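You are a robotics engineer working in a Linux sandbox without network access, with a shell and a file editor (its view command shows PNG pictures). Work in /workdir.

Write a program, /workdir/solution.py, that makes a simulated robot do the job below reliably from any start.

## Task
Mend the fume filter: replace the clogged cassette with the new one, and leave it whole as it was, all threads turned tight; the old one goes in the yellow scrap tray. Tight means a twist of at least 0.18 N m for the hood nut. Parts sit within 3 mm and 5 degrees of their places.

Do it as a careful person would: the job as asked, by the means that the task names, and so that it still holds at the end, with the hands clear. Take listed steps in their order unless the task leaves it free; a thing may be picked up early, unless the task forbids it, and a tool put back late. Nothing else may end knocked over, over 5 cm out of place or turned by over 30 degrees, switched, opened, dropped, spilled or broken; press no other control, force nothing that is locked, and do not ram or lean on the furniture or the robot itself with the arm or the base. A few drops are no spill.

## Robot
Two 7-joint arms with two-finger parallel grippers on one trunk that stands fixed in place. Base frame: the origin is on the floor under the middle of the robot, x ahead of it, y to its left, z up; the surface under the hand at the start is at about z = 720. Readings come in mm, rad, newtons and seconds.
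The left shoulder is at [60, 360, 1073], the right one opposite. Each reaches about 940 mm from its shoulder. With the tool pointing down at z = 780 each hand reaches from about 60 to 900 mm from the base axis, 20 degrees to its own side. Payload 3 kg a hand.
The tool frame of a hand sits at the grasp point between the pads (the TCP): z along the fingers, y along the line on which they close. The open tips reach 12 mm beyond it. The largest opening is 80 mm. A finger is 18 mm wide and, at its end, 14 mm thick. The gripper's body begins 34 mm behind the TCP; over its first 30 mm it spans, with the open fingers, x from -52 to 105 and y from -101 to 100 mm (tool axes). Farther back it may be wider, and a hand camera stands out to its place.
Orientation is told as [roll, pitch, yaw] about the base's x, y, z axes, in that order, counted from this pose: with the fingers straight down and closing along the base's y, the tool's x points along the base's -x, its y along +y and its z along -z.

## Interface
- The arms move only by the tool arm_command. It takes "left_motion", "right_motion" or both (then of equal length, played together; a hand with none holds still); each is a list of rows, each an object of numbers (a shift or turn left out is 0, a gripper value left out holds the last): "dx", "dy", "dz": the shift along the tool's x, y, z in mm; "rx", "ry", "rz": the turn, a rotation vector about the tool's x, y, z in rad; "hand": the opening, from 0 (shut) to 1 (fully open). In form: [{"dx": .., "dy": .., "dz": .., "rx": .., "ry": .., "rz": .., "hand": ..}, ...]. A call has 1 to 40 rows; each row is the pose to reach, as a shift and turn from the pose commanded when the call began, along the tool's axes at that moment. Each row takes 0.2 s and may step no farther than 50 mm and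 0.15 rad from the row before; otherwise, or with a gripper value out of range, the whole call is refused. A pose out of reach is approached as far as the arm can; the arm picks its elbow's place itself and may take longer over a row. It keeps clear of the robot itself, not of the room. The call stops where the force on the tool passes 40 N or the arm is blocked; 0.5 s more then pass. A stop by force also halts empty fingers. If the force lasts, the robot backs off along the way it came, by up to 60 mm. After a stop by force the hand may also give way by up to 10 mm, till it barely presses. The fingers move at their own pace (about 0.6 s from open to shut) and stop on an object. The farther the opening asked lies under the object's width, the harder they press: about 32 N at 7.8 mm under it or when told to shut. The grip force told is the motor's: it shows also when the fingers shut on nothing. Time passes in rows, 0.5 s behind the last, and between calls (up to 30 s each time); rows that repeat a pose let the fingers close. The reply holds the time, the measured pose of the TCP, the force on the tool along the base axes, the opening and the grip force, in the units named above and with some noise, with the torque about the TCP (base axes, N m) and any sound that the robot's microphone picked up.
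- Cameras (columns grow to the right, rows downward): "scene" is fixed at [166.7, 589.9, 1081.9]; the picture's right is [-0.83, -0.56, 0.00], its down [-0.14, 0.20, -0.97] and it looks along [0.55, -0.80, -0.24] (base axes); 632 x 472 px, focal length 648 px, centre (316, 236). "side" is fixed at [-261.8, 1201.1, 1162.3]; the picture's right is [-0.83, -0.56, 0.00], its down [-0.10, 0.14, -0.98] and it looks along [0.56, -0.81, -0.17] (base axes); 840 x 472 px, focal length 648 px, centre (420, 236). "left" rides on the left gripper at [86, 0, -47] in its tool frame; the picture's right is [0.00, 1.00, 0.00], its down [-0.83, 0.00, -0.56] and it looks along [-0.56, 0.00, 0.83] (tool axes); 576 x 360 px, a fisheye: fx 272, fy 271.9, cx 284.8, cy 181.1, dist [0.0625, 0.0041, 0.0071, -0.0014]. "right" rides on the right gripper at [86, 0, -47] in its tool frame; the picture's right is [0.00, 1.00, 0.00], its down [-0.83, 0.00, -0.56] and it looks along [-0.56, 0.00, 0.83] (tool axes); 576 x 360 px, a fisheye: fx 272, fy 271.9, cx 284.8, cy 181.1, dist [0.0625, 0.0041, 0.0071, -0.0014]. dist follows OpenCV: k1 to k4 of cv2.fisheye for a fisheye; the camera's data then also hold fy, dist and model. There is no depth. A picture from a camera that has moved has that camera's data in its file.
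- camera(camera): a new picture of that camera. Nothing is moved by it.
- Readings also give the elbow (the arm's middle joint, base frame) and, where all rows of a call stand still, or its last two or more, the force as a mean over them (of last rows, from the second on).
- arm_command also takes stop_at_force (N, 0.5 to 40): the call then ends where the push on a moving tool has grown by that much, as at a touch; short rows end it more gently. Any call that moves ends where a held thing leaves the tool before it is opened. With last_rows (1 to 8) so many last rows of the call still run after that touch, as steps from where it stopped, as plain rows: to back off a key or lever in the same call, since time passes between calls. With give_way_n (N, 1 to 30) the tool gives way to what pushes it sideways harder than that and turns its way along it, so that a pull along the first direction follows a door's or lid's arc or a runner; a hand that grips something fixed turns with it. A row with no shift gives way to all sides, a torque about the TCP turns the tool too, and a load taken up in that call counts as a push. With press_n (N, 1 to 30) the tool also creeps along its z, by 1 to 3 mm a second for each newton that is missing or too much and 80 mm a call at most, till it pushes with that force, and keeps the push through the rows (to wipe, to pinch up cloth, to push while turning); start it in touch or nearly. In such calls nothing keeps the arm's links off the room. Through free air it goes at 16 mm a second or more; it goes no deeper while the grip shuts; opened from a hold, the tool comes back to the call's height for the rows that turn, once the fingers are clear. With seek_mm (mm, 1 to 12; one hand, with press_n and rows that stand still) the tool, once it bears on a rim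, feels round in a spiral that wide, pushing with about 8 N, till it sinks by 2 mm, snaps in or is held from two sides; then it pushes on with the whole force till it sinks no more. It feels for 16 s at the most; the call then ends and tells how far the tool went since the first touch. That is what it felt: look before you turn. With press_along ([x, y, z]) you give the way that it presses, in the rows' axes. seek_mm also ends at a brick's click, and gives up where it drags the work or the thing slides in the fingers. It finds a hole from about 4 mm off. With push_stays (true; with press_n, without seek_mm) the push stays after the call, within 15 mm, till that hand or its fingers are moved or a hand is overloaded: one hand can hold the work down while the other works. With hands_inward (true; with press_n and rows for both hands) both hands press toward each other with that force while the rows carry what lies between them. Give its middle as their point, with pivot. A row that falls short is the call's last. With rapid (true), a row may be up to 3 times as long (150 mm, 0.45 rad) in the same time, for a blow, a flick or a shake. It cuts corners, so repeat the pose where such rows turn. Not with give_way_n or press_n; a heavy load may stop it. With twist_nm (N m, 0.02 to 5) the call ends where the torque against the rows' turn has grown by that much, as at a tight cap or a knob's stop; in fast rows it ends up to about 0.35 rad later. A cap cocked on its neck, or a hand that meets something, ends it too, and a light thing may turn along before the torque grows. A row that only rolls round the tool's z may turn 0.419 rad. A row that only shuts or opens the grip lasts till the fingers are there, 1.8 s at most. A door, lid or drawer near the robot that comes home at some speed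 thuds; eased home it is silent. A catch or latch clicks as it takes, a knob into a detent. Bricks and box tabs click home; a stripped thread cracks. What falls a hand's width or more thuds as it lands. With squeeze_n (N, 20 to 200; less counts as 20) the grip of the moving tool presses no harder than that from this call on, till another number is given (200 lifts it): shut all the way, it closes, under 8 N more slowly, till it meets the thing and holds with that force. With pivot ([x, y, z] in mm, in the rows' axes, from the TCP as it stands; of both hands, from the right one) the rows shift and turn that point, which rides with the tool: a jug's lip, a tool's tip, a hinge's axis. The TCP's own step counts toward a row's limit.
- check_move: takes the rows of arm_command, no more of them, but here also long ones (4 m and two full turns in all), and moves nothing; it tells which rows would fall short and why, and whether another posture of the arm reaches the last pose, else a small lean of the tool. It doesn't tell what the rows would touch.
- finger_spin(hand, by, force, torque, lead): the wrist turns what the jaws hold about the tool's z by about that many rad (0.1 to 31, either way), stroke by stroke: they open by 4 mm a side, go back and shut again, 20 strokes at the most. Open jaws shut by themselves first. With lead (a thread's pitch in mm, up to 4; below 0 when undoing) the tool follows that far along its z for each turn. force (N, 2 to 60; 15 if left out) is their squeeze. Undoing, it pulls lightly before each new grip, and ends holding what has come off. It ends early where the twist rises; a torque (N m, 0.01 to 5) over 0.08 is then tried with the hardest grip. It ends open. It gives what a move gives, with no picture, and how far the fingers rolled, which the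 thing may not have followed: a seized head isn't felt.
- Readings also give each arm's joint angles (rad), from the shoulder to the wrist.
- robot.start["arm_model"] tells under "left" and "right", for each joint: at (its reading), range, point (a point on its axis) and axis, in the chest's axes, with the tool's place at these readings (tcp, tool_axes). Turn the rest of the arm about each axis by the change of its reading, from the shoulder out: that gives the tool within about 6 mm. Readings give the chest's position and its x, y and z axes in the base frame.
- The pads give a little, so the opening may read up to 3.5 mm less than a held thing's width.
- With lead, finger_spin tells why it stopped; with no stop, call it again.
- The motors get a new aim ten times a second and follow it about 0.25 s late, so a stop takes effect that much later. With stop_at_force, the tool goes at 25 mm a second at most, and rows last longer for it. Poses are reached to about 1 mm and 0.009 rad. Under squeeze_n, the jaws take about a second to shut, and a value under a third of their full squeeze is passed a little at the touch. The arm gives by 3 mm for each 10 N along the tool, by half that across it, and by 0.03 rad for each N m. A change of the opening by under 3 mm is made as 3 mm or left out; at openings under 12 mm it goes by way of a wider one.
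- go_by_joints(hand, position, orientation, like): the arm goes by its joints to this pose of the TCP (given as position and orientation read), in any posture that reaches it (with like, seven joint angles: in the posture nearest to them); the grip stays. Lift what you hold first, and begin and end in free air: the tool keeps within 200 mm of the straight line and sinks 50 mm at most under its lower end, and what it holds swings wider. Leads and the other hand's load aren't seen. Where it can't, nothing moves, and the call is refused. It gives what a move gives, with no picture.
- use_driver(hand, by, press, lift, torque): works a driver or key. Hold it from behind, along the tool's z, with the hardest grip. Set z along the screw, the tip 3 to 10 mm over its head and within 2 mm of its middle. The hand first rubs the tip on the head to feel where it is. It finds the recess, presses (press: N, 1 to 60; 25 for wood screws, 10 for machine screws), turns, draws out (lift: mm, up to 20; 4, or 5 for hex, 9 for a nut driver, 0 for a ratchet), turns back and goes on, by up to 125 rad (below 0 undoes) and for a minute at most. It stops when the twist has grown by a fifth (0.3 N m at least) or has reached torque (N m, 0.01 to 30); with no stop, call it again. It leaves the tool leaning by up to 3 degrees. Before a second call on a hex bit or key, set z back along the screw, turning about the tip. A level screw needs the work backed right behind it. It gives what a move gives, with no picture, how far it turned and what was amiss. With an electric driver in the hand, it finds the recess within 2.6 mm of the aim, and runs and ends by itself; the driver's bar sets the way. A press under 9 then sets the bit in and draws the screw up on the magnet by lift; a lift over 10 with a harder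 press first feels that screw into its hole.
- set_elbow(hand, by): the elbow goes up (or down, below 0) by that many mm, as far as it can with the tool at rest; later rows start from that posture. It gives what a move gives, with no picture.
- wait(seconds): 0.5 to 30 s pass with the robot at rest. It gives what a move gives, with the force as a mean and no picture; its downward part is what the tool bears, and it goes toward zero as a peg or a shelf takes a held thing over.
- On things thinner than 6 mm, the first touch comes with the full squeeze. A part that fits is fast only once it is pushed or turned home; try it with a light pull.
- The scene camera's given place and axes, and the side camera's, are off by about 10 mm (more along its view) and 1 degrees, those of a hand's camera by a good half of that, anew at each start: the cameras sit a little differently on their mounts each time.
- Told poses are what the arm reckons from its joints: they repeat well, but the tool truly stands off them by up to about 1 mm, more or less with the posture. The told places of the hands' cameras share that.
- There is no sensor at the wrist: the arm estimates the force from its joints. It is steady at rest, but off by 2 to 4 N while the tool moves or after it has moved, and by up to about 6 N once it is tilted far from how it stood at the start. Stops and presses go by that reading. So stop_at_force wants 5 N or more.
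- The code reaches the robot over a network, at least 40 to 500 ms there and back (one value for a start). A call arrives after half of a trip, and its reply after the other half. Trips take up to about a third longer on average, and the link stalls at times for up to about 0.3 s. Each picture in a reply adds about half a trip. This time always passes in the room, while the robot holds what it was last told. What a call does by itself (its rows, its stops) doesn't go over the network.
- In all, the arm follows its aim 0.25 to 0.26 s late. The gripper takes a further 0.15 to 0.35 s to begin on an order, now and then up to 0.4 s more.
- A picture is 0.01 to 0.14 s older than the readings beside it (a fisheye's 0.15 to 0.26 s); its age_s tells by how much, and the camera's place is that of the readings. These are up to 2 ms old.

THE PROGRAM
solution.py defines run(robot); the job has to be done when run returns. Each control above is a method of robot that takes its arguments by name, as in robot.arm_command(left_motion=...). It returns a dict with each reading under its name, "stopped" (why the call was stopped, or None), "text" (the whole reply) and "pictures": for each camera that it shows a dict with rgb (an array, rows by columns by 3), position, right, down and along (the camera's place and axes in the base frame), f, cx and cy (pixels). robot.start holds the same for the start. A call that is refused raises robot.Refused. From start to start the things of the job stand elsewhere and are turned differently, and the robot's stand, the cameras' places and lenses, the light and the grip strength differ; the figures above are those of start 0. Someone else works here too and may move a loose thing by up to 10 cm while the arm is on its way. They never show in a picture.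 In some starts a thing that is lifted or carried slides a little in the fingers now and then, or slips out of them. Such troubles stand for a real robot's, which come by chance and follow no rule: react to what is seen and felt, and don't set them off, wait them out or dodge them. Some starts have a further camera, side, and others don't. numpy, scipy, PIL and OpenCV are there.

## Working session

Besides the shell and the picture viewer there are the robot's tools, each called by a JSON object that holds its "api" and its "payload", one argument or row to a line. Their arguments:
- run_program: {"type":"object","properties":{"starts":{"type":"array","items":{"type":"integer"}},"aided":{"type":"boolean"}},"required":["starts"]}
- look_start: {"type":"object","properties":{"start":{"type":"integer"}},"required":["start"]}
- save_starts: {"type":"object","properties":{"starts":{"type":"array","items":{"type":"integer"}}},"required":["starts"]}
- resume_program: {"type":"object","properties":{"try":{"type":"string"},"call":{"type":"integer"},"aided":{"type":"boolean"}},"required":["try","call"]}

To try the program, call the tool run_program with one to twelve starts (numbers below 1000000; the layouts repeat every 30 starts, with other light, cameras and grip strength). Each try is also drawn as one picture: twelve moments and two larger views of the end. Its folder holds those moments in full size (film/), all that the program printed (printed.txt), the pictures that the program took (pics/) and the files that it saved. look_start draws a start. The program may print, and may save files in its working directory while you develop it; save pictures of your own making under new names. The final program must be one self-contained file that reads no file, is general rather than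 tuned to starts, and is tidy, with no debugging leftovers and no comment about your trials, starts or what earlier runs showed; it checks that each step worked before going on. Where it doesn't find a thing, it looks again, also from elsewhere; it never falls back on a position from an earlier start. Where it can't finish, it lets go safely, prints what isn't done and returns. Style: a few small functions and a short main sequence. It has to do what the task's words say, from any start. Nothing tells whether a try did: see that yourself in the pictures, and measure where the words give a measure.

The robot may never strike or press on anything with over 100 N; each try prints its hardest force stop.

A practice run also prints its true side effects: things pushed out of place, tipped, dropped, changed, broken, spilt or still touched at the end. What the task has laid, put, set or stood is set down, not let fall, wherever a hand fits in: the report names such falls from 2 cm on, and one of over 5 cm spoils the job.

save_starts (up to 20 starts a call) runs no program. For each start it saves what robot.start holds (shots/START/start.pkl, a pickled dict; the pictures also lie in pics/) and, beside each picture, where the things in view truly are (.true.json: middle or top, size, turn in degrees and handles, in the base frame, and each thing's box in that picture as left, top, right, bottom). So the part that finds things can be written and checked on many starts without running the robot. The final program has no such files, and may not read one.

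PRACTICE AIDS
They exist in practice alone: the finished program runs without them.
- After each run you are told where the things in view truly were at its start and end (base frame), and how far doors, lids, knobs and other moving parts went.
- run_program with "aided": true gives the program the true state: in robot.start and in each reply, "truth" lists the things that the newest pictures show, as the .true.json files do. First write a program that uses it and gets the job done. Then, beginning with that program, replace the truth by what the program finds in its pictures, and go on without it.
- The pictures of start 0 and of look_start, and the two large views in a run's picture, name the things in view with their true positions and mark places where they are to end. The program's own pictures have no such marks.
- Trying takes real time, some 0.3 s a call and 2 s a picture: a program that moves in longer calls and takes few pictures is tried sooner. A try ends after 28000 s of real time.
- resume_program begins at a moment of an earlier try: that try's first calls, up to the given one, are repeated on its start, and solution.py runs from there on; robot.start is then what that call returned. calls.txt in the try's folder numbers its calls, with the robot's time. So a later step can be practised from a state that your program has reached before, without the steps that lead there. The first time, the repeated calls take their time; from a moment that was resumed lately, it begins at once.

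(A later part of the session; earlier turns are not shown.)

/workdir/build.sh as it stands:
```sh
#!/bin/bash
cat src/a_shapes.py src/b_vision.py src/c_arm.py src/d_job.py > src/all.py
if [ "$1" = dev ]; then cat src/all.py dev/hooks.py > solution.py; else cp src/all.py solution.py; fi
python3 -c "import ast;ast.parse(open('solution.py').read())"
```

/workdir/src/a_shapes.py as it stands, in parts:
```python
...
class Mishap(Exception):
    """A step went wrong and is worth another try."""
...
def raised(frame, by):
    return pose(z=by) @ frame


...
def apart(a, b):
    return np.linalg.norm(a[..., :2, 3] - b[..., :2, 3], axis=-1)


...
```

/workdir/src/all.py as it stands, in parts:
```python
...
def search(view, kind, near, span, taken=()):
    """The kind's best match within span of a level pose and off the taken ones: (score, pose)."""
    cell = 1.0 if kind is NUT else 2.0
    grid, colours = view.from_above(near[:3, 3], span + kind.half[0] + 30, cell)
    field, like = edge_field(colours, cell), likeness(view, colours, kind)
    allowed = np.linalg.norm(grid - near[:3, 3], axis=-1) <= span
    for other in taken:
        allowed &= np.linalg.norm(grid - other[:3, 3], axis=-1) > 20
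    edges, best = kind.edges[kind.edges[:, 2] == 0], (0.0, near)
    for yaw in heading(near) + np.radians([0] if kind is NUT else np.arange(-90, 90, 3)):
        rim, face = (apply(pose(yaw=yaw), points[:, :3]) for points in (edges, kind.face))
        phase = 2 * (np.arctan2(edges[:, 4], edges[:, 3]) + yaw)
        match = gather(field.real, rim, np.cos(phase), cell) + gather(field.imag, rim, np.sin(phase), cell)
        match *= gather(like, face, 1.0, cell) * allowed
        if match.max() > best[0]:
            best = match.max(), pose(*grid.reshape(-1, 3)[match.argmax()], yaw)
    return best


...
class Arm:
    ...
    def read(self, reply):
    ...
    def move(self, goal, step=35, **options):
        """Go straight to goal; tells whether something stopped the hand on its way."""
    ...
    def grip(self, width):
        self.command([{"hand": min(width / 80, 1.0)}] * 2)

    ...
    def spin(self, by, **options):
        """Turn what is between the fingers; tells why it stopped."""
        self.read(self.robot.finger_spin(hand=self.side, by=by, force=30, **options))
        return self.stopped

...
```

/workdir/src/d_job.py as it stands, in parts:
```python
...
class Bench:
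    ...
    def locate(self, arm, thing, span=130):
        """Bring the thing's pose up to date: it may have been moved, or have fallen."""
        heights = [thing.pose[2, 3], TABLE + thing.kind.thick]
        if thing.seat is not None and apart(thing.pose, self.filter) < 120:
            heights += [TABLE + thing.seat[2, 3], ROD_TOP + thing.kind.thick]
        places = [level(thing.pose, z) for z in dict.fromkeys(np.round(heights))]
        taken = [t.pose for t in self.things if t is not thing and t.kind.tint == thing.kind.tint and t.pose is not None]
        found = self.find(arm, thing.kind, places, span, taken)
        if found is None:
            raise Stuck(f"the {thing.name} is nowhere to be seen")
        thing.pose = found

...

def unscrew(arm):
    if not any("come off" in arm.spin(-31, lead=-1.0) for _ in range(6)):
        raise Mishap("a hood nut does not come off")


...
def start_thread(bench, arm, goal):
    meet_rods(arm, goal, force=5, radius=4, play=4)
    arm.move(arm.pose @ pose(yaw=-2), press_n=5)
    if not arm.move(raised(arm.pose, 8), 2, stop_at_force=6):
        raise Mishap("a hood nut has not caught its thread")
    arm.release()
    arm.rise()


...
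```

{"api": "resume_program", "payload": {
  "try": "018_start44",
  "call": 59,
  "aided": true
}}

```text
start 44: the program ran to its end; ended at 414 s after 66 calls; force stops 0; side effects: none; picture: runs/019_start44/film.png
truly, at the start (base frame, mm): carbon cassette middle [675.0, 170.0, 780.0], turned -90.0 degrees; new cassette middle [658.0, 455.0, 730.0], turned 101.0 degrees; fleece cassette middle [675.0, 170.0, 820.0], turned -90.0 degrees; inlet hood middle [675.0, 170.0, 847.0], turned -90.0 degrees; hood nut middle [675.0, 236.0, 845.0], turned -90.0 degrees; hood nut middle [675.0, 104.0, 845.0], turned -90.0 degrees; clogged cassette middle [675.0, 170.0, 800.0], turned -90.0 degrees; yellow scrap tray top [629.0, -68.0, 724.0], turned -65.0 degrees; yellow scrap tray middle [629.0, -68.0, 732.0], turned -65.0 degrees; leaflet middle [844.0, 0.0, 853.0], turned -91.0 degrees; vacuum former sheet frame middle [605.0, -530.0, 1023.0], slid to 190.0 (shut 0.0, open 190.0)
truly, at the end (base frame, mm): carbon cassette middle [675.0, 170.0, 780.0], turned -90.0 degrees; new cassette middle [658.0, 455.0, 730.0], turned 101.0 degrees; fleece cassette middle [675.0, 170.0, 820.0], turned -90.0 degrees; inlet hood middle [675.0, 170.0, 847.0], turned -90.0 degrees; hood nut middle [675.0, 236.0, 851.0], turned -29.0 degrees; hood nut middle [675.0, 104.0, 845.0], turned -90.0 degrees; clogged cassette middle [675.0, 170.0, 800.0], turned -90.0 degrees; yellow scrap tray top [629.0, -68.0, 724.0], turned -65.0 degrees; leaflet middle [844.0, 0.0, 853.0], turned -91.0 degrees; leaflet middle [861.0, 450.0, 853.0], turned 90.0 degrees; vacuum former sheet frame middle [605.0, -530.0, 1023.0], slid to 190.0 (shut 0.0, open 190.0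); yellow scrap tray middle [629.0, -68.0, 732.0], turned -65.0 degrees; whale rib middle [574.0, 558.0, 750.0], turned -90.0 degrees; digit tube middle [999.0, 80.0, 759.0], turned 100.0 degrees; whale rib middle [575.0, 594.0, 770.0], turned -90.0 degrees; tube holder middle [1025.0, 105.0, 727.0], turned 90.0 degrees
truly, parts that move: vacuum former sheet frame slides from 0 (shut) to 190 (open) mm: 190 at the start, 190 to 190 on the way, 190 at the end
start [675.1 235.2 885. ] w 49.0  [([675.0, 236.0, 851.0], -90.0)] [-1.4, 0.8, 2.9] [-0.06, -0.2, -0.06]
gripped [674.8 235.7 859. ] w 24.8  [([675.0, 236.0, 851.0], -90.0)] [-1.7, 0.1, 0.7] [-0.37, -0.01, -0.06]
pull held=False [675.1 235.9 866.9] w 24.8  [([675.0, 236.0, 859.0], -90.0)] [-0.1, 0.7, 1.7] [-0.02, -0.01, -0.01]
dropped [674.8 235.8 885.2] w 30.9  [([675.0, 236.0, 851.0], -90.0)] [-0.3, 1.3, 2.0] [-0.12, 0.01, -0.03]
gripped [674.7 235.3 859. ] w 24.8  [([675.0, 236.0, 851.0], -90.0)] [-1.9, -1.3, 0.6] [0.17, 0.0, -0.2]
pull held=True [674.9 235.6 859.2] w 24.8 stopped in row 4 (left hand): the force on the tool changed  [([675.0, 236.0, 851.0], -90.0)] [-0.3, 0.5, 1.0] [-0.1, -0.14, -0.11]
turned back 0.5 [674.9 235.3 859.1] w 24.8  [([675.0, 236.0, 851.0], -61.0)] [-2.4, -1.5, 1.0] [0.05, -0.03, -0.07]
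pull held=False [675.3 236.  867.2] w 24.8  [([676.0, 237.0, 859.0], -61.0)] [0.7, 1.4, -0.2] [-0.14, -0.01, 0.01]
dropped [675.1 236.2 884.7] w 30.9  [([675.0, 236.0, 851.0], -60.0)] [0.4, 0.8, 1.6] [-0.12, 0.07, -0.09]
gripped [674.6 235.6 859.2] w 24.8  [([675.0, 236.0, 851.0], -60.0)] [-1.4, 0.8, 0.0] [-0.13, -0.1, -0.16]
pull held=True [674.7 235.5 859.5] w 24.8 stopped in row 3 (left hand): the force on the tool changed  [([675.0, 236.0, 851.0], -60.0)] [-0.3, -0.1, 1.6] [-0.05, -0.03, -0.11]
turned back 0.5 [674.4 235.5 859.2] w 24.8  [([675.0, 236.0, 852.0], -31.0)] [0.6, 1.0, 1.9] [-0.14, 0.04, -0.2]
pull held=False [674.7 236.6 867.2] w 24.8  [([675.0, 237.0, 859.0], -31.0)] [0.3, 0.3, -0.5] [0.03, 0.04, -0.22]
dropped [675.  235.2 884.8] w 30.9  [([675.0, 236.0, 851.0], -31.0)] [0.5, 0.3, 0.1] [0.01, -0.01, -0.26]
gripped [674.3 235.7 858.9] w 25.2  [([675.0, 236.0, 851.0], -31.0)] [-2.7, 0.8, 3.0] [-0.18, 0.09, -0.11]
time_s: 412.9
left_position: [675.3, 235.0, 859.8]
left_orientation: [-0.003, 0.002, -0.787]
left_wrist_force: [-0.2, 0.8, 1.4]
left_mean force: [-0.2, 0.77, 1.35]
left_moment: [-0.18, -0.08, -0.08]
left_grip_width: 39.4
left_grasp_force: 0.0
left_joint angles: [0.162, 0.522, 0.04, 1.915, -0.028, 0.71, -0.569]
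left_elbow: [284.9, 319.9, 1306.0]
right_position: [379.4, -350.0, 1099.5]
right_orientation: [0.0, -0.003, 0.002]
right_wrist_force: [1.7, 0.0, -1.3]
right_mean force: [1.7, 0.11, -1.23]
right_moment: [-0.01, 0.19, -0.06]
right_grip_width: 79.9
right_grasp_force: 0.1
right_joint angles:
spin [675.3 235.  859.8] w 39.4  [([675.0, 236.0, 851.0], -29.0)] [-0.1, 0.7, 1.4] [-0.17, -0.05, -0.08]
```

```bash
cd /workdir; python3 - <<'E'
def sub(path, old, new):
    s=open(path).read(); assert s.count(old)==1,(path,old,s.count(old)); open(path,'w').write(s.replace(old,new))
A,B,C,D=('src/%s.py'%n for n in ('a_shapes','b_vision','c_arm','d_job'))
sub(D,'''def unscrew(arm):
    if not any("come off" in arm.spin(-31, lead=-1.0) for _ in range(6)):
        raise Mishap("a hood nut does not come off")
''','''def is_fast(arm):
    """Pull lightly at what the fingers hold; tells whether it stays."""
    return arm.move(raised(arm.pose, 8), 2, stop_at_force=6)


def unscrew(arm):
    for _ in range(6):
        if not is_fast(arm) or "come off" in arm.spin(-31, lead=-1.0):
            return
        arm.grip(0)
    raise Mishap("a hood nut does not come off")
''')
sub(D,"    if not arm.move(raised(arm.pose, 8), 2, stop_at_force=6):\n","    if not is_fast(arm):\n")
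sub(D,'''        taken = [t.pose for t in self.things if t is not thing and t.kind.tint == thing.kind.tint and t.pose is not None]
''','''        alike = [t.pose for t in self.things if t is not thing and t.kind.tint == thing.kind.tint]
        taken = [other for other in alike if other is not None and apart(other, self.filter) > 40]
''')
sub(B,"allowed &= np.linalg.norm(grid - other[:3, 3], axis=-1) > 20","allowed &= np.linalg.norm(grid - other[:3, 3], axis=-1) > 1.7 * kind.half[1]")
E
./build.sh dev; awk 'length>115{print FILENAME": "FNR": "length}' src/[a-d]_*.py
```

```text
src/d_job.py: 82: 126
src/d_job.py: 122: 121
src/d_job.py: 134: 118
src/d_job.py: 350: 119
```

{"api": "run_program", "payload": {
  "starts": [51,49,55,42,54,57,59,53,46,48,45,82],
  "aided": true
}}

```text
start 51: the program ran to its end; ended at 1299 s after 338 calls; force stops 0; side effects: none; picture: runs/020_start51/film.png
truly, at the start (base frame, mm): carbon cassette middle [825.0, 170.0, 780.0], turned -90.0 degrees; new cassette middle [811.0, 479.0, 730.0], turned -87.0 degrees; fleece cassette middle [825.0, 170.0, 820.0], turned -90.0 degrees; inlet hood middle [825.0, 170.0, 847.0], turned -90.0 degrees; hood nut middle [825.0, 236.0, 845.0], turned -90.0 degrees; hood nut middle [825.0, 104.0, 845.0], turned -90.0 degrees; clogged cassette middle [825.0, 170.0, 800.0], turned -90.0 degrees; yellow scrap tray top [723.0, -83.0, 724.0], turned -102.0 degrees; yellow scrap tray middle [723.0, -83.0, 732.0], turned -102.0 degrees; vacuum former sheet frame middle [755.0, -530.0, 1023.0], slid to 190.0 (shut 0.0, open 190.0)
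truly, at the end (base frame, mm): carbon cassette middle [825.0, 170.0, 780.0], turned -90.0 degrees; new cassette middle [825.0, 170.0, 800.0], turned 90.0 degrees; fleece cassette middle [825.0, 171.0, 820.0], turned -90.0 degrees; inlet hood middle [825.0, 171.0, 847.0], turned -90.0 degrees; hood nut middle [825.0, 236.0, 845.0], turned -136.0 degrees; hood nut middle [825.0, 104.0, 845.0], turned -136.0 degrees; clogged cassette middle [726.0, -74.0, 734.0], turned -102.0 degrees; yellow scrap tray top [723.0, -83.0, 724.0], turned -102.0 degrees; vacuum former sheet frame middle [755.0, -530.0, 1023.0], slid to 190.0 (shut 0.0, open 190.0)
truly, parts that move: vacuum former sheet frame slides from 0 (shut) to 190 (open) mm: 190 at the start, 190 to 190 on the way, 190 at the end
Trying again: the inlet hood slipped out of the fingers.

start 49: the program ran to its end; ended at 1345 s after 346 calls; force stops 0; side effects: none; picture: runs/020_start49/film.png
truly, at the start (base frame, mm): carbon cassette middle [725.0, 120.0, 780.0], turned -90.0 degrees; new cassette middle [617.0, 255.0, 730.0], turned 87.0 degrees; fleece cassette middle [725.0, 120.0, 820.0], turned -90.0 degrees; inlet hood middle [725.0, 120.0, 847.0], turned -90.0 degrees; hood nut middle [725.0, 186.0, 845.0], turned -90.0 degrees; hood nut middle [725.0, 54.0, 845.0], turned -90.0 degrees; clogged cassette middle [725.0, 120.0, 800.0], turned -90.0 degrees; yellow scrap tray top [697.0, -124.0, 724.0], turned -107.0 degrees; yellow scrap tray middle [697.0, -124.0, 732.0], turned -107.0 degrees; whale rib middle [625.0, 544.0, 770.0], turned -90.0 degrees; whale rib middle [624.0, 508.0, 750.0], turned -90.0 degrees; whale rib middle [625.0, 580.0, 757.0], turned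 -90.0 degrees; rib comb middle [625.0, 580.0, 729.0], turned -90.0 degrees; whale rib middle [625.0, 616.0, 743.0], turned -90.0 degrees; whale rib middle [625.0, 652.0, 766.0], turned -90.0 degrees
truly, at the end (base frame, mm): carbon cassette middle [725.0, 120.0, 780.0], turned -90.0 degrees; new cassette middle [726.0, 120.0, 800.0], turned 90.0 degrees; fleece cassette middle [725.0, 120.0, 820.0], turned -90.0 degrees; inlet hood middle [726.0, 120.0, 847.0], turned -90.0 degrees; hood nut middle [725.0, 186.0, 845.0], turned -152.0 degrees; hood nut middle [725.0, 54.0, 845.0], turned -119.0 degrees; clogged cassette middle [696.0, -123.0, 734.0], turned 73.0 degrees; yellow scrap tray top [696.0, -123.0, 724.0], turned -107.0 degrees; vacuum former sheet frame middle [655.0, -580.0, 1023.0], slid to 190.0 (shut 0.0, open 190.0)
truly, parts that move: vacuum former sheet frame slides from 0 (shut) to 190 (open) mm: 190 at the start, 190 to 190 on the way, 190 at the end

start 55: the program ran to its end; ended at 1305 s after 348 calls; force stops 0; side effects: none; picture: runs/020_start55/film.png
truly, at the start (base frame, mm): carbon cassette middle [775.0, 70.0, 780.0], turned -90.0 degrees; new cassette middle [737.0, 299.0, 730.0], turned 0.0 degrees; fleece cassette middle [775.0, 70.0, 820.0], turned -90.0 degrees; inlet hood middle [775.0, 70.0, 847.0], turned -90.0 degrees; hood nut middle [775.0, 136.0, 845.0], turned -90.0 degrees; hood nut middle [775.0, 4.0, 845.0], turned -90.0 degrees; clogged cassette middle [775.0, 70.0, 800.0], turned -90.0 degrees; yellow scrap tray top [722.0, -156.0, 724.0], turned -124.0 degrees; yellow scrap tray middle [722.0, -156.0, 732.0], turned -124.0 degrees; vacuum former sheet frame middle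 [705.0, -630.0, 1023.0], slid to 190.0 (shut 0.0, open 190.0); whale rib middle [674.0, 458.0, 750.0], turned -90.0 degrees; whale rib middle [675.0, 494.0, 770.0], turned -90.0 degrees
truly, at the end (base frame, mm): carbon cassette middle [775.0, 70.0, 780.0], turned -90.0 degrees; new cassette middle [776.0, 70.0, 800.0], turned 90.0 degrees; fleece cassette middle [775.0, 70.0, 820.0], turned -90.0 degrees; inlet hood middle [775.0, 69.0, 847.0], turned -90.0 degrees; hood nut middle [775.0, 136.0, 845.0], turned -140.0 degrees; hood nut middle [775.0, 4.0, 845.0], turned -157.0 degrees; clogged cassette middle [720.0, -155.0, 734.0], turned -124.0 degrees; yellow scrap tray top [721.0, -156.0, 724.0], turned -124.0 degrees; vacuum former sheet frame middle [705.0, -630.0, 1023.0], slid to 190.0 (shut 0.0, open 190.0)
truly, parts that move: vacuum former sheet frame slides from 0 (shut) to 190 (open) mm: 190 at the start, 190 to 190 on the way, 190 at the end

start 42: the program ran to its end; ended at 1396 s after 348 calls; force stops 0; side effects: none; picture: runs/020_start42/film.png
truly, at the start (base frame, mm): carbon cassette middle [775.0, 70.0, 780.0], turned -90.0 degrees; new cassette middle [706.0, 301.0, 730.0], turned -152.0 degrees; fleece cassette middle [775.0, 70.0, 820.0], turned -90.0 degrees; inlet hood middle [775.0, 70.0, 847.0], turned -90.0 degrees; hood nut middle [775.0, 136.0, 845.0], turned -90.0 degrees; hood nut middle [775.0, 4.0, 845.0], turned -90.0 degrees; clogged cassette middle [775.0, 70.0, 800.0], turned -90.0 degrees; yellow scrap tray top [720.0, -189.0, 724.0], turned -92.0 degrees; yellow scrap tray middle [720.0, -189.0, 732.0], turned -92.0 degrees; whale rib middle [675.0, 494.0, 770.0], turned -90.0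 degrees; whale rib middle [674.0, 458.0, 750.0], turned -90.0 degrees; whale rib middle [675.0, 530.0, 757.0], turned -90.0 degrees; rib comb middle [675.0, 530.0, 729.0], turned -90.0 degrees; whale rib middle [675.0, 566.0, 743.0], turned -90.0 degrees; whale rib middle [675.0, 602.0, 766.0], turned -90.0 degrees; leaflet middle [955.0, -94.0, 853.0], turned -89.0 degrees
truly, at the end (base frame, mm): carbon cassette middle [775.0, 70.0, 780.0], turned -90.0 degrees; new cassette middle [775.0, 71.0, 800.0], turned 90.0 degrees; fleece cassette middle [775.0, 70.0, 820.0], turned -90.0 degrees; inlet hood middle [775.0, 70.0, 847.0], turned -90.0 degrees; hood nut middle [775.0, 136.0, 845.0], turned -178.0 degrees; hood nut middle [775.0, 4.0, 845.0], turned -140.0 degrees; clogged cassette middle [721.0, -191.0, 734.0], turned 88.0 degrees; yellow scrap tray top [721.0, -190.0, 724.0], turned -92.0 degrees; vacuum former sheet frame middle [705.0, -630.0, 1023.0], slid to 190.0 (shut 0.0, open 190.0)
truly, parts that move: vacuum former sheet frame slides from 0 (shut) to 190 (open) mm: 190 at the start, 190 to 190 on the way, 190 at the end

start 54: the program ran to its end; ended at 1359 s after 358 calls; force stops 0; side effects: none; picture: runs/020_start54/film.png
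truly, at the start (base frame, mm): carbon cassette middle [775.0, 20.0, 780.0], turned -90.0 degrees; new cassette middle [717.0, 204.0, 730.0], turned 77.0 degrees; fleece cassette middle [775.0, 20.0, 820.0], turned -90.0 degrees; inlet hood middle [775.0, 20.0, 847.0], turned -90.0 degrees; hood nut middle [775.0, 86.0, 845.0], turned -90.0 degrees; hood nut middle [775.0, -46.0, 845.0], turned -90.0 degrees; clogged cassette middle [775.0, 20.0, 800.0], turned -90.0 degrees; yellow scrap tray top [661.0, -206.0, 724.0], turned -117.0 degrees; yellow scrap tray middle [661.0, -206.0, 732.0], turned -117.0 degrees; whale rib middle [674.0, 408.0, 750.0], turned -90.0 degrees; whale rib middle [675.0, 444.0, 770.0], turned -90.0 degrees; whale rib middle [675.0, 480.0, 757.0], turned -90.0 degrees; leaflet middle [953.0, -139.0, 853.0], turned -92.0 degrees; rib comb middle [675.0, 480.0, 729.0], turned -90.0 degrees; vacuum former sheet frame middle [705.0, -680.0, 1023.0], slid to 190.0 (shut 0.0, open 190.0); whale rib middle [675.0, 516.0, 743.0], turned -90.0 degrees
truly, at the end (base frame, mm): carbon cassette middle [775.0, 20.0, 780.0], turned -90.0 degrees; new cassette middle [775.0, 19.0, 800.0], turned 90.0 degrees; fleece cassette middle [775.0, 20.0, 820.0], turned -90.0 degrees; inlet hood middle [776.0, 20.0, 847.0], turned -90.0 degrees; hood nut middle [775.0, 86.0, 845.0], turned -164.0 degrees; hood nut middle [775.0, -46.0, 845.0], turned -116.0 degrees; clogged cassette middle [659.0, -205.0, 734.0], turned -117.0 degrees; yellow scrap tray top [660.0, -206.0, 724.0], turned -117.0 degrees
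truly, parts that move: vacuum former sheet frame slides from 0 (shut) to 190 (open) mm: 190 at the start, 190 to 190 on the way, 190 at the end
Trying again: the fleece cassette slipped out of the fingers.
Trying again: the inlet hood has moved.

start 57: the program ran to its end; ended at 1392 s after 330 calls; force stops 1, the hardest at 40 N; side effects: none; picture: runs/020_start57/film.png
truly, at the start (base frame, mm): carbon cassette middle [725.0, 20.0, 780.0], turned -90.0 degrees; new cassette middle [565.0, 29.0, 730.0], turned -82.0 degrees; fleece cassette middle [725.0, 20.0, 820.0], turned -90.0 degrees; inlet hood middle [725.0, 20.0, 847.0], turned -90.0 degrees; hood nut middle [725.0, 86.0, 845.0], turned -90.0 degrees; hood nut middle [725.0, -46.0, 845.0], turned -90.0 degrees; clogged cassette middle [725.0, 20.0, 800.0], turned -90.0 degrees; yellow scrap tray top [722.0, -185.0, 724.0], turned -92.0 degrees; whale rib middle [624.0, 408.0, 750.0], turned -90.0 degrees; whale rib middle [625.0, 444.0, 770.0], turned -90.0 degrees; yellow scrap tray middle [722.0, -185.0, 732.0], turned -92.0 degrees; whale rib middle [625.0, 480.0, 757.0], turned -90.0 degrees
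truly, at the end (base frame, mm): carbon cassette middle [725.0, 20.0, 780.0], turned -90.0 degrees; new cassette middle [725.0, 20.0, 800.0], turned -90.0 degrees; fleece cassette middle [725.0, 19.0, 820.0], turned -90.0 degrees; inlet hood middle [724.0, 19.0, 847.0], turned -90.0 degrees; hood nut middle [725.0, 86.0, 845.0], turned -115.0 degrees; hood nut middle [725.0, -46.0, 845.0], turned -139.0 degrees; clogged cassette middle [720.0, -184.0, 734.0], turned -92.0 degrees; yellow scrap tray top [722.0, -185.0, 724.0], turned -92.0 degrees; whale rib middle [625.0, 444.0, 770.0], turned -90.0 degrees; whale rib middle [624.0, 408.0, 750.0], turned -90.0 degrees; vacuum former sheet frame middle [655.0, -680.0, 1023.0], slid to 190.0 (shut 0.0, open 190.0); whale rib middle [625.0, 480.0, 757.0], turned -90.0 degrees
truly, parts that move: vacuum former sheet frame slides from 0 (shut) to 190 (open) mm: 190 at the start, 190 to 190 on the way, 190 at the end

start 59: the program ran to its end; ended at 1298 s after 325 calls; force stops 0; side effects: none; picture: runs/020_start59/film.png
truly, at the start (base frame, mm): carbon cassette middle [775.0, 170.0, 780.0], turned -90.0 degrees; new cassette middle [734.0, 344.0, 730.0], turned 60.0 degrees; fleece cassette middle [775.0, 170.0, 820.0], turned -90.0 degrees; inlet hood middle [775.0, 170.0, 847.0], turned -90.0 degrees; hood nut middle [775.0, 236.0, 845.0], turned -90.0 degrees; hood nut middle [775.0, 104.0, 845.0], turned -90.0 degrees; clogged cassette middle [775.0, 170.0, 800.0], turned -90.0 degrees; yellow scrap tray top [678.0, -14.0, 724.0], turned -81.0 degrees; vacuum former sheet frame middle [705.0, -530.0, 1023.0], slid to 190.0 (shut 0.0, open 190.0); yellow scrap tray middle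 [678.0, -14.0, 732.0], turned -81.0 degrees; whale rib middle [675.0, 594.0, 770.0], turned -90.0 degrees
truly, at the end (base frame, mm): carbon cassette middle [775.0, 170.0, 780.0], turned -90.0 degrees; new cassette middle [775.0, 170.0, 800.0], turned 90.0 degrees; fleece cassette middle [775.0, 171.0, 820.0], turned -90.0 degrees; inlet hood middle [775.0, 170.0, 847.0], turned -90.0 degrees; hood nut middle [775.0, 236.0, 845.0], turned -175.0 degrees; hood nut middle [775.0, 104.0, 845.0], turned -123.0 degrees; clogged cassette middle [678.0, -14.0, 734.0], turned -81.0 degrees; yellow scrap tray top [678.0, -14.0, 724.0], turned -81.0 degrees; vacuum former sheet frame middle [705.0, -530.0, 1023.0], slid to 190.0 (shut 0.0, open 190.0)
truly, parts that move: vacuum former sheet frame slides from 0 (shut) to 190 (open) mm: 190 at the start, 190 to 190 on the way, 190 at the end

start 53: the program ran to its end; ended at 1343 s after 334 calls; force stops 0; side effects: none; picture: runs/020_start53/film.png
truly, at the start (base frame, mm): carbon cassette middle [725.0, 170.0, 780.0], turned -90.0 degrees; new cassette middle [704.0, 419.0, 730.0], turned 80.0 degrees; fleece cassette middle [725.0, 170.0, 820.0], turned -90.0 degrees; inlet hood middle [725.0, 170.0, 847.0], turned -90.0 degrees; hood nut middle [725.0, 236.0, 845.0], turned -90.0 degrees; hood nut middle [725.0, 104.0, 845.0], turned -90.0 degrees; clogged cassette middle [725.0, 170.0, 800.0], turned -90.0 degrees; yellow scrap tray top [692.0, -44.0, 724.0], turned -103.0 degrees; whale rib middle [624.0, 558.0, 750.0], turned -90.0 degrees; whale rib middle [625.0, 594.0, 770.0], turned -90.0 degrees; vacuum former sheet frame middle [655.0, -530.0, 1023.0], slid to 190.0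 (shut 0.0, open 190.0); whale rib middle [625.0, 630.0, 757.0], turned -90.0 degrees; yellow scrap tray middle [692.0, -44.0, 732.0], turned -103.0 degrees; rib comb middle [625.0, 630.0, 729.0], turned -90.0 degrees; whale rib middle [625.0, 666.0, 743.0], turned -90.0 degrees; whale rib middle [625.0, 702.0, 766.0], turned -90.0 degrees
truly, at the end (base frame, mm): carbon cassette middle [725.0, 170.0, 780.0], turned -90.0 degrees; new cassette middle [726.0, 170.0, 800.0], turned 90.0 degrees; fleece cassette middle [726.0, 170.0, 820.0], turned -90.0 degrees; inlet hood middle [725.0, 169.0, 847.0], turned -90.0 degrees; hood nut middle [725.0, 236.0, 845.0], turned -147.0 degrees; hood nut middle [725.0, 104.0, 845.0], turned -116.0 degrees; clogged cassette middle [692.0, -44.0, 734.0], turned -103.0 degrees; yellow scrap tray top [692.0, -44.0, 724.0], turned -103.0 degrees; vacuum former sheet frame middle [655.0, -530.0, 1023.0], slid to 190.0 (shut 0.0, open 190.0)
truly, parts that move: vacuum former sheet frame slides from 0 (shut) to 190 (open) mm: 190 at the start, 190 to 190 on the way, 190 at the end
Trying again: the inlet hood has moved.

start 46: the program ran to its end; ended at 1397 s after 327 calls; force stops 0; side effects: none; picture: runs/020_start46/film.png
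truly, at the start (base frame, mm): carbon cassette middle [675.0, 120.0, 780.0], turned -90.0 degrees; new cassette middle [593.0, 308.0, 730.0], turned 37.0 degrees; fleece cassette middle [675.0, 120.0, 820.0], turned -90.0 degrees; inlet hood middle [675.0, 120.0, 847.0], turned -90.0 degrees; hood nut middle [675.0, 186.0, 845.0], turned -90.0 degrees; hood nut middle [675.0, 54.0, 845.0], turned -90.0 degrees; clogged cassette middle [675.0, 120.0, 800.0], turned -90.0 degrees; yellow scrap tray top [610.0, -87.0, 724.0], turned -67.0 degrees; leaflet middle [859.0, -39.0, 853.0], turned -90.0 degrees; yellow scrap tray middle [610.0, -87.0, 732.0], turned -67.0 degrees; vacuum former sheet frame middle [605.0, -580.0, 1023.0], slid to 190.0 (shut 0.0, open 190.0)
truly, at the end (base frame, mm): carbon cassette middle [675.0, 120.0, 780.0], turned -90.0 degrees; new cassette middle [675.0, 119.0, 800.0], turned -90.0 degrees; fleece cassette middle [676.0, 120.0, 820.0], turned -90.0 degrees; inlet hood middle [675.0, 120.0, 847.0], turned -90.0 degrees; hood nut middle [675.0, 186.0, 845.0], turned -88.0 degrees; hood nut middle [675.0, 54.0, 845.0], turned -115.0 degrees; clogged cassette middle [607.0, -86.0, 734.0], turned -67.0 degrees; yellow scrap tray top [609.0, -87.0, 724.0], turned -67.0 degrees; vacuum former sheet frame middle [605.0, -580.0, 1023.0], slid to 190.0 (shut 0.0, open 190.0); whale rib middle [575.0, 544.0, 770.0], turned -90.0 degrees; whale rib middle [574.0, 508.0, 750.0], turned -90.0 degrees
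truly, parts that move: vacuum former sheet frame slides from 0 (shut) to 190 (open) mm: 190 at the start, 190 to 190 on the way, 190 at the end

start 48: the program ran to its end; ended at 1337 s after 333 calls; force stops 0; side effects: none; picture: runs/020_start48/film.png
truly, at the start (base frame, mm): carbon cassette middle [725.0, 20.0, 780.0], turned -90.0 degrees; new cassette middle [611.0, 208.0, 730.0], turned -174.0 degrees; fleece cassette middle [725.0, 20.0, 820.0], turned -90.0 degrees; inlet hood middle [725.0, 20.0, 847.0], turned -90.0 degrees; hood nut middle [725.0, 86.0, 845.0], turned -90.0 degrees; hood nut middle [725.0, -46.0, 845.0], turned -90.0 degrees; clogged cassette middle [725.0, 20.0, 800.0], turned -90.0 degrees; yellow scrap tray top [711.0, -225.0, 724.0], turned -95.0 degrees; whale rib middle [624.0, 408.0, 750.0], turned -90.0 degrees; vacuum former sheet frame middle [655.0, -680.0, 1023.0], slid to 190.0 (shut 0.0, open 190.0); whale rib middle [625.0, 444.0, 770.0], turned -90.0 degrees; yellow scrap tray middle [711.0, -225.0, 732.0], turned -95.0 degrees; whale rib middle [625.0, 480.0, 757.0], turned -90.0 degrees; rib comb middle [625.0, 480.0, 729.0], turned -90.0 degrees; whale rib middle [625.0, 516.0, 743.0], turned -90.0 degrees; leaflet middle [909.0, -145.0, 853.0], turned -90.0 degrees
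truly, at the end (base frame, mm): carbon cassette middle [724.0, 20.0, 780.0], turned -90.0 degrees; new cassette middle [725.0, 19.0, 800.0], turned 89.0 degrees; fleece cassette middle [725.0, 20.0, 820.0], turned -90.0 degrees; inlet hood middle [725.0, 20.0, 847.0], turned -90.0 degrees; hood nut middle [725.0, 86.0, 845.0], turned -48.0 degrees; hood nut middle [725.0, -46.0, 845.0], turned -117.0 degrees; clogged cassette middle [714.0, -226.0, 734.0], turned -95.0 degrees; yellow scrap tray top [712.0, -225.0, 724.0], turned -95.0 degrees; whale rib middle [625.0, 444.0, 770.0], turned -90.0 degrees; whale rib middle [624.0, 408.0, 750.0], turned -90.0 degrees; vacuum former sheet frame middle [655.0, -680.0, 1023.0], slid to 190.0 (shut 0.0, open 190.0); whale rib middle [625.0, 480.0, 757.0], turned -90.0 degrees
truly, parts that move: vacuum former sheet frame slides from 0 (shut) to 190 (open) mm: 190 at the start, 190 to 190 on the way, 190 at the end

start 45: the program ran to its end; ended at 1340 s after 333 calls; force stops 0; side effects: none; picture: runs/020_start45/film.png
truly, at the start (base frame, mm): carbon cassette middle [675.0, 20.0, 780.0], turned -90.0 degrees; new cassette middle [578.0, 231.0, 730.0], turned 165.0 degrees; fleece cassette middle [675.0, 20.0, 820.0], turned -90.0 degrees; inlet hood middle [675.0, 20.0, 847.0], turned -90.0 degrees; hood nut middle [675.0, 86.0, 845.0], turned -90.0 degrees; hood nut middle [675.0, -46.0, 845.0], turned -90.0 degrees; clogged cassette middle [675.0, 20.0, 800.0], turned -90.0 degrees; yellow scrap tray top [644.0, -232.0, 724.0], turned -119.0 degrees; whale rib middle [574.0, 408.0, 750.0], turned -90.0 degrees; whale rib middle [575.0, 444.0, 770.0], turned -90.0 degrees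; leaflet middle [861.0, 300.0, 853.0], turned 90.0 degrees; whale rib middle [575.0, 480.0, 757.0], turned -90.0 degrees; rib comb middle [575.0, 480.0, 729.0], turned -90.0 degrees; whale rib middle [575.0, 516.0, 743.0], turned -90.0 degrees; whale rib middle [575.0, 552.0, 766.0], turned -90.0 degrees; yellow scrap tray middle [644.0, -232.0, 732.0], turned -119.0 degrees
truly, at the end (base frame, mm): carbon cassette middle [675.0, 20.0, 780.0], turned -90.0 degrees; new cassette middle [676.0, 20.0, 800.0], turned 90.0 degrees; fleece cassette middle [675.0, 21.0, 820.0], turned -90.0 degrees; inlet hood middle [675.0, 20.0, 847.0], turned -90.0 degrees; hood nut middle [675.0, 86.0, 845.0], turned -163.0 degrees; hood nut middle [675.0, -46.0, 845.0], turned -117.0 degrees; clogged cassette middle [643.0, -232.0, 734.0], turned -119.0 degrees; yellow scrap tray top [644.0, -232.0, 724.0], turned -119.0 degrees; whale rib middle [575.0, 444.0, 770.0], turned -90.0 degrees; whale rib middle [574.0, 408.0, 750.0], turned -90.0 degrees; vacuum former sheet frame middle [605.0, -680.0, 1023.0], slid to 190.0 (shut 0.0, open 190.0); whale rib middle [575.0, 480.0, 757.0], turned -90.0 degrees; whale rib middle [575.0, 552.0, 766.0], turned -90.0 degrees; rib comb middle [575.0, 480.0, 729.0], turned -90.0 degrees
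truly, parts that move: vacuum former sheet frame slides from 0 (shut) to 190 (open) mm: 190 at the start, 190 to 190 on the way, 190 at the end

start 82: the program ran to its end; ended at 1352 s after 359 calls; force stops 0; side effects: none; picture: runs/020_start82/film.png
truly, at the start (base frame, mm): carbon cassette middle [725.0, 120.0, 780.0], turned -90.0 degrees; new cassette middle [616.0, 304.0, 730.0], turned 115.0 degrees; fleece cassette middle [725.0, 120.0, 820.0], turned -90.0 degrees; inlet hood middle [725.0, 120.0, 847.0], turned -90.0 degrees; hood nut middle [725.0, 186.0, 845.0], turned -90.0 degrees; hood nut middle [725.0, 54.0, 845.0], turned -90.0 degrees; clogged cassette middle [725.0, 120.0, 800.0], turned -90.0 degrees; yellow scrap tray top [675.0, -95.0, 724.0], turned -91.0 degrees; whale rib middle [625.0, 544.0, 770.0], turned -90.0 degrees; whale rib middle [624.0, 508.0, 750.0], turned -90.0 degrees; whale rib middle [625.0, 580.0, 757.0], turned -90.0 degrees; yellow scrap tray middle [675.0, -95.0, 732.0], turned -91.0 degrees; vacuum former sheet frame middle [655.0, -580.0, 1023.0], slid to 190.0 (shut 0.0, open 190.0); rib comb middle [625.0, 580.0, 729.0], turned -90.0 degrees; whale rib middle [625.0, 616.0, 743.0], turned -90.0 degrees
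truly, at the end (base frame, mm): carbon cassette middle [725.0, 120.0, 780.0], turned -90.0 degrees; new cassette middle [725.0, 120.0, 800.0], turned 91.0 degrees; fleece cassette middle [725.0, 120.0, 820.0], turned -90.0 degrees; inlet hood middle [724.0, 119.0, 847.0], turned -90.0 degrees; hood nut middle [725.0, 186.0, 845.0], turned -153.0 degrees; hood nut middle [725.0, 54.0, 845.0], turned -91.0 degrees; clogged cassette middle [676.0, -95.0, 734.0], turned -91.0 degrees; yellow scrap tray top [676.0, -95.0, 724.0], turned -91.0 degrees; vacuum former sheet frame middle [655.0, -580.0, 1023.0], slid to 190.0 (shut 0.0, open 190.0)
truly, parts that move: vacuum former sheet frame slides from 0 (shut) to 190 (open) mm: 190 at the start, 190 to 190 on the way, 190 at the end
Trying again: the new cassette does not go down the rods.
```

```bash
cd /workdir; for s in 46 48 82 57; do echo "### $s"; cut -c1-175 runs/020_start$s/log.txt | sed -n '/===== refit hood nut/,$p' | grep -E "spin|seek|move|STOP|=====" | sed 's/stopped in row 2 (.* hand): it sank and bears again, or is held from two sides; the commanded pose is now the measured one/sank/; s/the twist at the wrist rose to the torqu/TWIST/'; done; grep -B8 -A3 STOP runs/020_start57/log.txt | cut -c1-200
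```

```text
### 46
 838.2 #235 ===== refit hood nut
 894.0 #253   seek  [675.4 53.3 859.8][0.2 0.0 -60.8] [0.0, 0.0, 0.0] F[-1.1 1.0 3.3] M[-0.16 -0.17 0.08] w 24.8
 898.2 #254   move {'press_n': 5} False [674.4 54.0 859.5][-0.1 -0.1 -175.1] F[-4.9 4.7 3.5] M[-0.22 -0.10 0.11] w 24.8
 899.9 #255   move {'stop_at_force': 6} True [674.4 54.0 859.5][-0.2 -0.1 -175.1] F[-2.1 4.5 0.9] M[-0.14 -0.02 0.13] w 24.8
 903.5 #257 ===== refit hood nut
 947.4 #274   seek sank [675.6 185.9 859.5][-0.1 0.1 -6
 951.6 #275   move {'press_n': 5} False [675.1 186.0 859.1][0.1 0.1 -174.4] F[-3.6 1.8 6.8] M[-0.24 -0.06 0.01] w 24.8
 953.4 #276   move {'stop_at_force': 6} True [675.1 186.0 859.1][0.0 0.1 -174.4] F[-0.4 1.6 1.5] M[-0.22 -0.06 0.02] w 24.8
 956.2 #278 ===== tighten hood nut
1031.9 #283   spin 31 rolled 18.85 7  [675.6 185.8 850.8][0.1 -0.1 119.3] [(-148, 848), (155, 851)] 
1112.1 #286   spin 31 rolled 17.122 8 TWIST [674.9 185.0 851.7][0.0 0.7 -99.1] [(-69, 845), (155, 851)] 
1131.1 #291   spin 0.6 rolled 0.035 2 TWIST [675.2 185.5 853.1][-0.1 0.1 -86.1] [(-86, 845), (155, 851)] 
1134.2 #294 ===== tighten hood nut
1207.3 #299   spin 31 rolled 18.85 7  [675.0 54.1 852.2][0.0 0.0 119.3] [(-86, 845), (151, 848)] 
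1287.2 #302   spin 31 rolled 16.668 8 TWIST [675.4 53.6 852.2][-0.5 0.2 -78.2] [(-86, 845), (-109, 845)] 
1305.7 #307   spin 0.6 rolled 0.017 2 TWIST [675.0 54.1 853.7][0.0 -0.2 -84.7] [(-86, 845), (-115, 845)] 
1308.8 #310 ===== tighten hood nut
1366.5 #315   spin 31 rolled 6.196 7 TWIST [675.4 185.3 854.7][-0.1 0.4 -61.4] [(-88, 845), (-115, 845)] 
1385.6 #320   spin 0.6 rolled 0.035 2 TWIST [675.3 185.9 854.1][0.0 0.0 -87.7] [(-88, 845), (-115, 845)] 
### 48
 827.2 #238 ===== refit hood nut
 868.4 #256   seek sank [726.3 -44.1 859.1][0.1 -0.1 5
 872.4 #257   move {'press_n': 5} False [726.6 -46.8 859.1][0.0 0.2 -54.9] F[-2.6 -5.6 5.6] M[0.11 0.11 -0.11] w 24.8
 874.0 #258   move {'stop_at_force': 6} True [726.6 -46.8 859.1][-0.0 0.2 -55.0] F[0.0 -2.7 1.5] M[0.09 0.06 -0.16] w 24.8
 876.4 #260 ===== refit hood nut
 917.5 #278   seek sank [724.4 86.8 859.1][-0.1 0.1 -59
 921.5 #279   move {'press_n': 5} False [724.9 86.4 858.7][0.0 0.0 -174.4] F[1.8 -1.4 3.9] M[0.00 0.28 -0.20] w 24.8
 922.9 #280   move {'stop_at_force': 6} True [724.9 86.2 858.7][-0.1 -0.1 -174.4] F[0.0 0.0 1.5] M[-0.03 0.23 -0.22] w 24.8
 925.3 #282 ===== tighten hood nut
 999.6 #287   spin 31 rolled 18.675 7  [724.2 86.6 851.5][0.2 -0.4 129.2] [(-107, 848), (156, 851)] 
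1079.5 #290   spin 31 rolled 16.947 8 TWIST [724.2 85.8 851.3][-0.1 0.1 -112.5] [(-23, 845), (156, 851)] 
1099.8 #295   spin 0.6 rolled 0.314 2 TWIST [724.3 85.3 853.4][-0.1 0.1 -106.6] [(-47, 845), (156, 851)] 
1102.5 #298 ===== tighten hood nut
1181.2 #304   spin 31 rolled 18.85 7  [725.7 -45.5 854.6][0.4 0.4 -90.6] [(-47, 845), (150, 848)] 
1260.8 #307   spin 31 rolled 16.668 8 TWIST [725.4 -45.5 853.0][0.7 0.5 75.6] [(-47, 845), (-104, 845)] 
1278.7 #312   spin 0.6 rolled 0.017 2 TWIST [725.5 -45.1 853.4][-0.2 -0.4 63.1] [(-47, 845), (-117, 845)] 
1281.3 #315 ===== tighten hood nut
1307.4 #321   spin 31 rolled 0.297 2 TWIST [724.6 86.1 854.2][-0.1 -0.1 -79.3] [(-48, 845), (-117, 845)] 
1325.6 #326   spin 0.6 rolled 0.017 2 TWIST [724.4 87.1 853.8][-0.2 0.4 -87.5] [(-48, 845), (-117, 845)] 
### 82
 846.6 #261 ===== refit hood nut
 880.2 #278   seek sank [724.2 54.3 859.1][0.0 -0.1 -60
 884.1 #279   move {'press_n': 5} False [724.8 53.9 858.9][0.0 -0.2 -174.4] F[-1.3 2.4 4.4] M[-0.15 -0.01 -0.06] w 24.9
 885.7 #280   move {'stop_at_force': 6} True [724.8 53.9 858.9][0.0 -0.3 -174.3] F[-0.4 1.7 0.0] M[-0.13 -0.03 -0.09] w 24.9
 888.2 #282 ===== refit hood nut
 924.9 #300   seek sank [724.2 186.2 859.3][0.1 0.0 -60
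 928.9 #301   move {'press_n': 5} False [724.8 186.1 858.9][0.1 -0.2 -174.7] F[0.7 0.1 5.2] M[-0.04 0.02 -0.05] w 24.9
 930.5 #302   move {'stop_at_force': 6} True [724.8 186.1 858.9][0.0 -0.2 -174.6] F[-0.3 1.4 0.0] M[-0.05 -0.07 -0.08] w 24.9
 932.8 #304 ===== tighten hood nut
1008.2 #309   spin 31 rolled 19.199 7  [724.3 185.9 851.8][0.9 -0.2 129.4] [(130, 848), (-175, 851)] 
1088.4 #312   spin 31 rolled 17.0 8 TWIST [724.4 185.9 850.4][-0.2 0.7 -62.1] [(-123, 845), (-175, 851)] 
1100.7 #317   spin 0.6 rolled 0.593 1  [724.4 185.4 854.2][0.0 0.1 -88.1] [(-145, 845), (-175, 851)] 
1113.1 #318   spin 31 rolled 0.035 2 TWIST [724.3 185.9 854.7][-0.1 0.1 -90.2] [(-149, 845), (-175, 851)] 
1132.2 #323   spin 0.6 rolled 0.035 2 TWIST [724.7 185.7 855.3][-0.1 -0.2 -65.0] [(-155, 845), (-175, 851)] 
1134.8 #326 ===== tighten hood nut
1206.8 #331   spin 31 rolled 18.85 7  [724.3 53.8 852.7][0.6 0.2 119.4] [(-155, 845), (-180, 848)] 
1285.8 #334   spin 31 rolled 16.493 8 TWIST [724.6 53.3 851.4][0.3 1.1 -73.9] [(-153, 845), (-74, 845)] 
1303.2 #339   spin 0.6 rolled 0.017 2 TWIST [724.5 53.6 853.4][0.0 0.0 -91.4] [(-153, 845), (-91, 845)] 
1305.9 #342 ===== tighten hood nut
1325.1 #347   spin 31 rolled 0.035 2 TWIST [724.2 185.7 853.5][-0.1 0.2 -65.0] [(-153, 845), (-91, 845)] 
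1342.2 #352   spin 0.6 rolled 0.14 2 TWIST [724.6 186.8 854.3][0.1 0.0 -93.3] [(-153, 845), (-91, 845)] 
### 57
 861.0 #236 ===== refit hood nut
 900.6 #253   seek sank [724.6 -46.2 859.6][-0.1 -0.2 
 904.9 #254   move {'press_n': 5} False [724.9 -45.9 859.2][0.1 -0.1 -54.1] F[-1.7 -1.4 2.4] M[0.09 -0.06 -0.04] w 24.8
 906.7 #255   move {'stop_at_force': 6} True [724.9 -45.9 859.2][0.1 -0.1 -54.0] F[-0.4 -0.9 -1.3] M[0.10 -0.10 -0.07] w 24.8
 909.7 #257 ===== refit hood nut
 965.8 #275   seek  [724.9 85.4 859.4][-0.4 0.4 -60.8] [-0.3, -0.2, -0.1] F[0.8 -3.0 1.9] M[0.31 0.09 0.16] w 24.8
 970.1 #276   move {'press_n': 5} False [724.9 85.8 859.0][0.0 -0.2 -175.3] F[2.2 -1.3 6.1] M[0.44 0.16 0.25] w 24.8
 972.0 #277   move {'stop_at_force': 6} True [724.9 85.8 859.0][0.0 -0.5 -175.3] F[3.0 -2.7 -1.2] M[0.30 0.24 0.24] w 24.8
 974.7 #279 ===== tighten hood nut
1050.2 #284   spin 31 rolled 18.85 7  [725.0 86.1 851.6][0.5 0.1 119.1] [(-180, 848), (157, 851)] 
1130.7 #287   spin 31 rolled 17.191 8 TWIST [725.1 85.3 850.2][0.1 -0.8 -97.8] [(-98, 845), (157, 851)] 
1151.2 #292   spin 0.6 rolled 0.017 2 TWIST [724.9 86.7 853.7][-0.0 -0.2 -85.6] [(-115, 845), (157, 851)] 
1154.6 #295 ===== tighten hood nut
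1236.3 #301   spin 31 rolled 19.897 7  [725.0 -45.6 851.3][-0.8 -0.1 -89.9] [(-115, 845), (92, 848)] 
1307.7 #304   spin 31 rolled 15.464 7 TWIST [724.7 -45.8 852.1][0.3 -0.3 4.5] [(-115, 845), (-116, 845)] 
1330.6 #309   spin 0.6 rolled 0.035 2 TWIST [724.2 -45.0 854.2][0.0 -0.5 120.3] [(-115, 845), (-139, 845)] 
1333.9 #312 ===== tighten hood nut
1360.9 #318   spin 31 rolled 0.017 2 TWIST [724.8 86.1 854.9][0.0 -0.3 -60.6] [(-115, 845), (-139, 845)] 
1379.7 #323   spin 0.6 rolled 0.017 2 TWIST [725.2 86.9 854.2][0.1 0.1 -85.0] [(-115, 845), (-139, 845)] 
```

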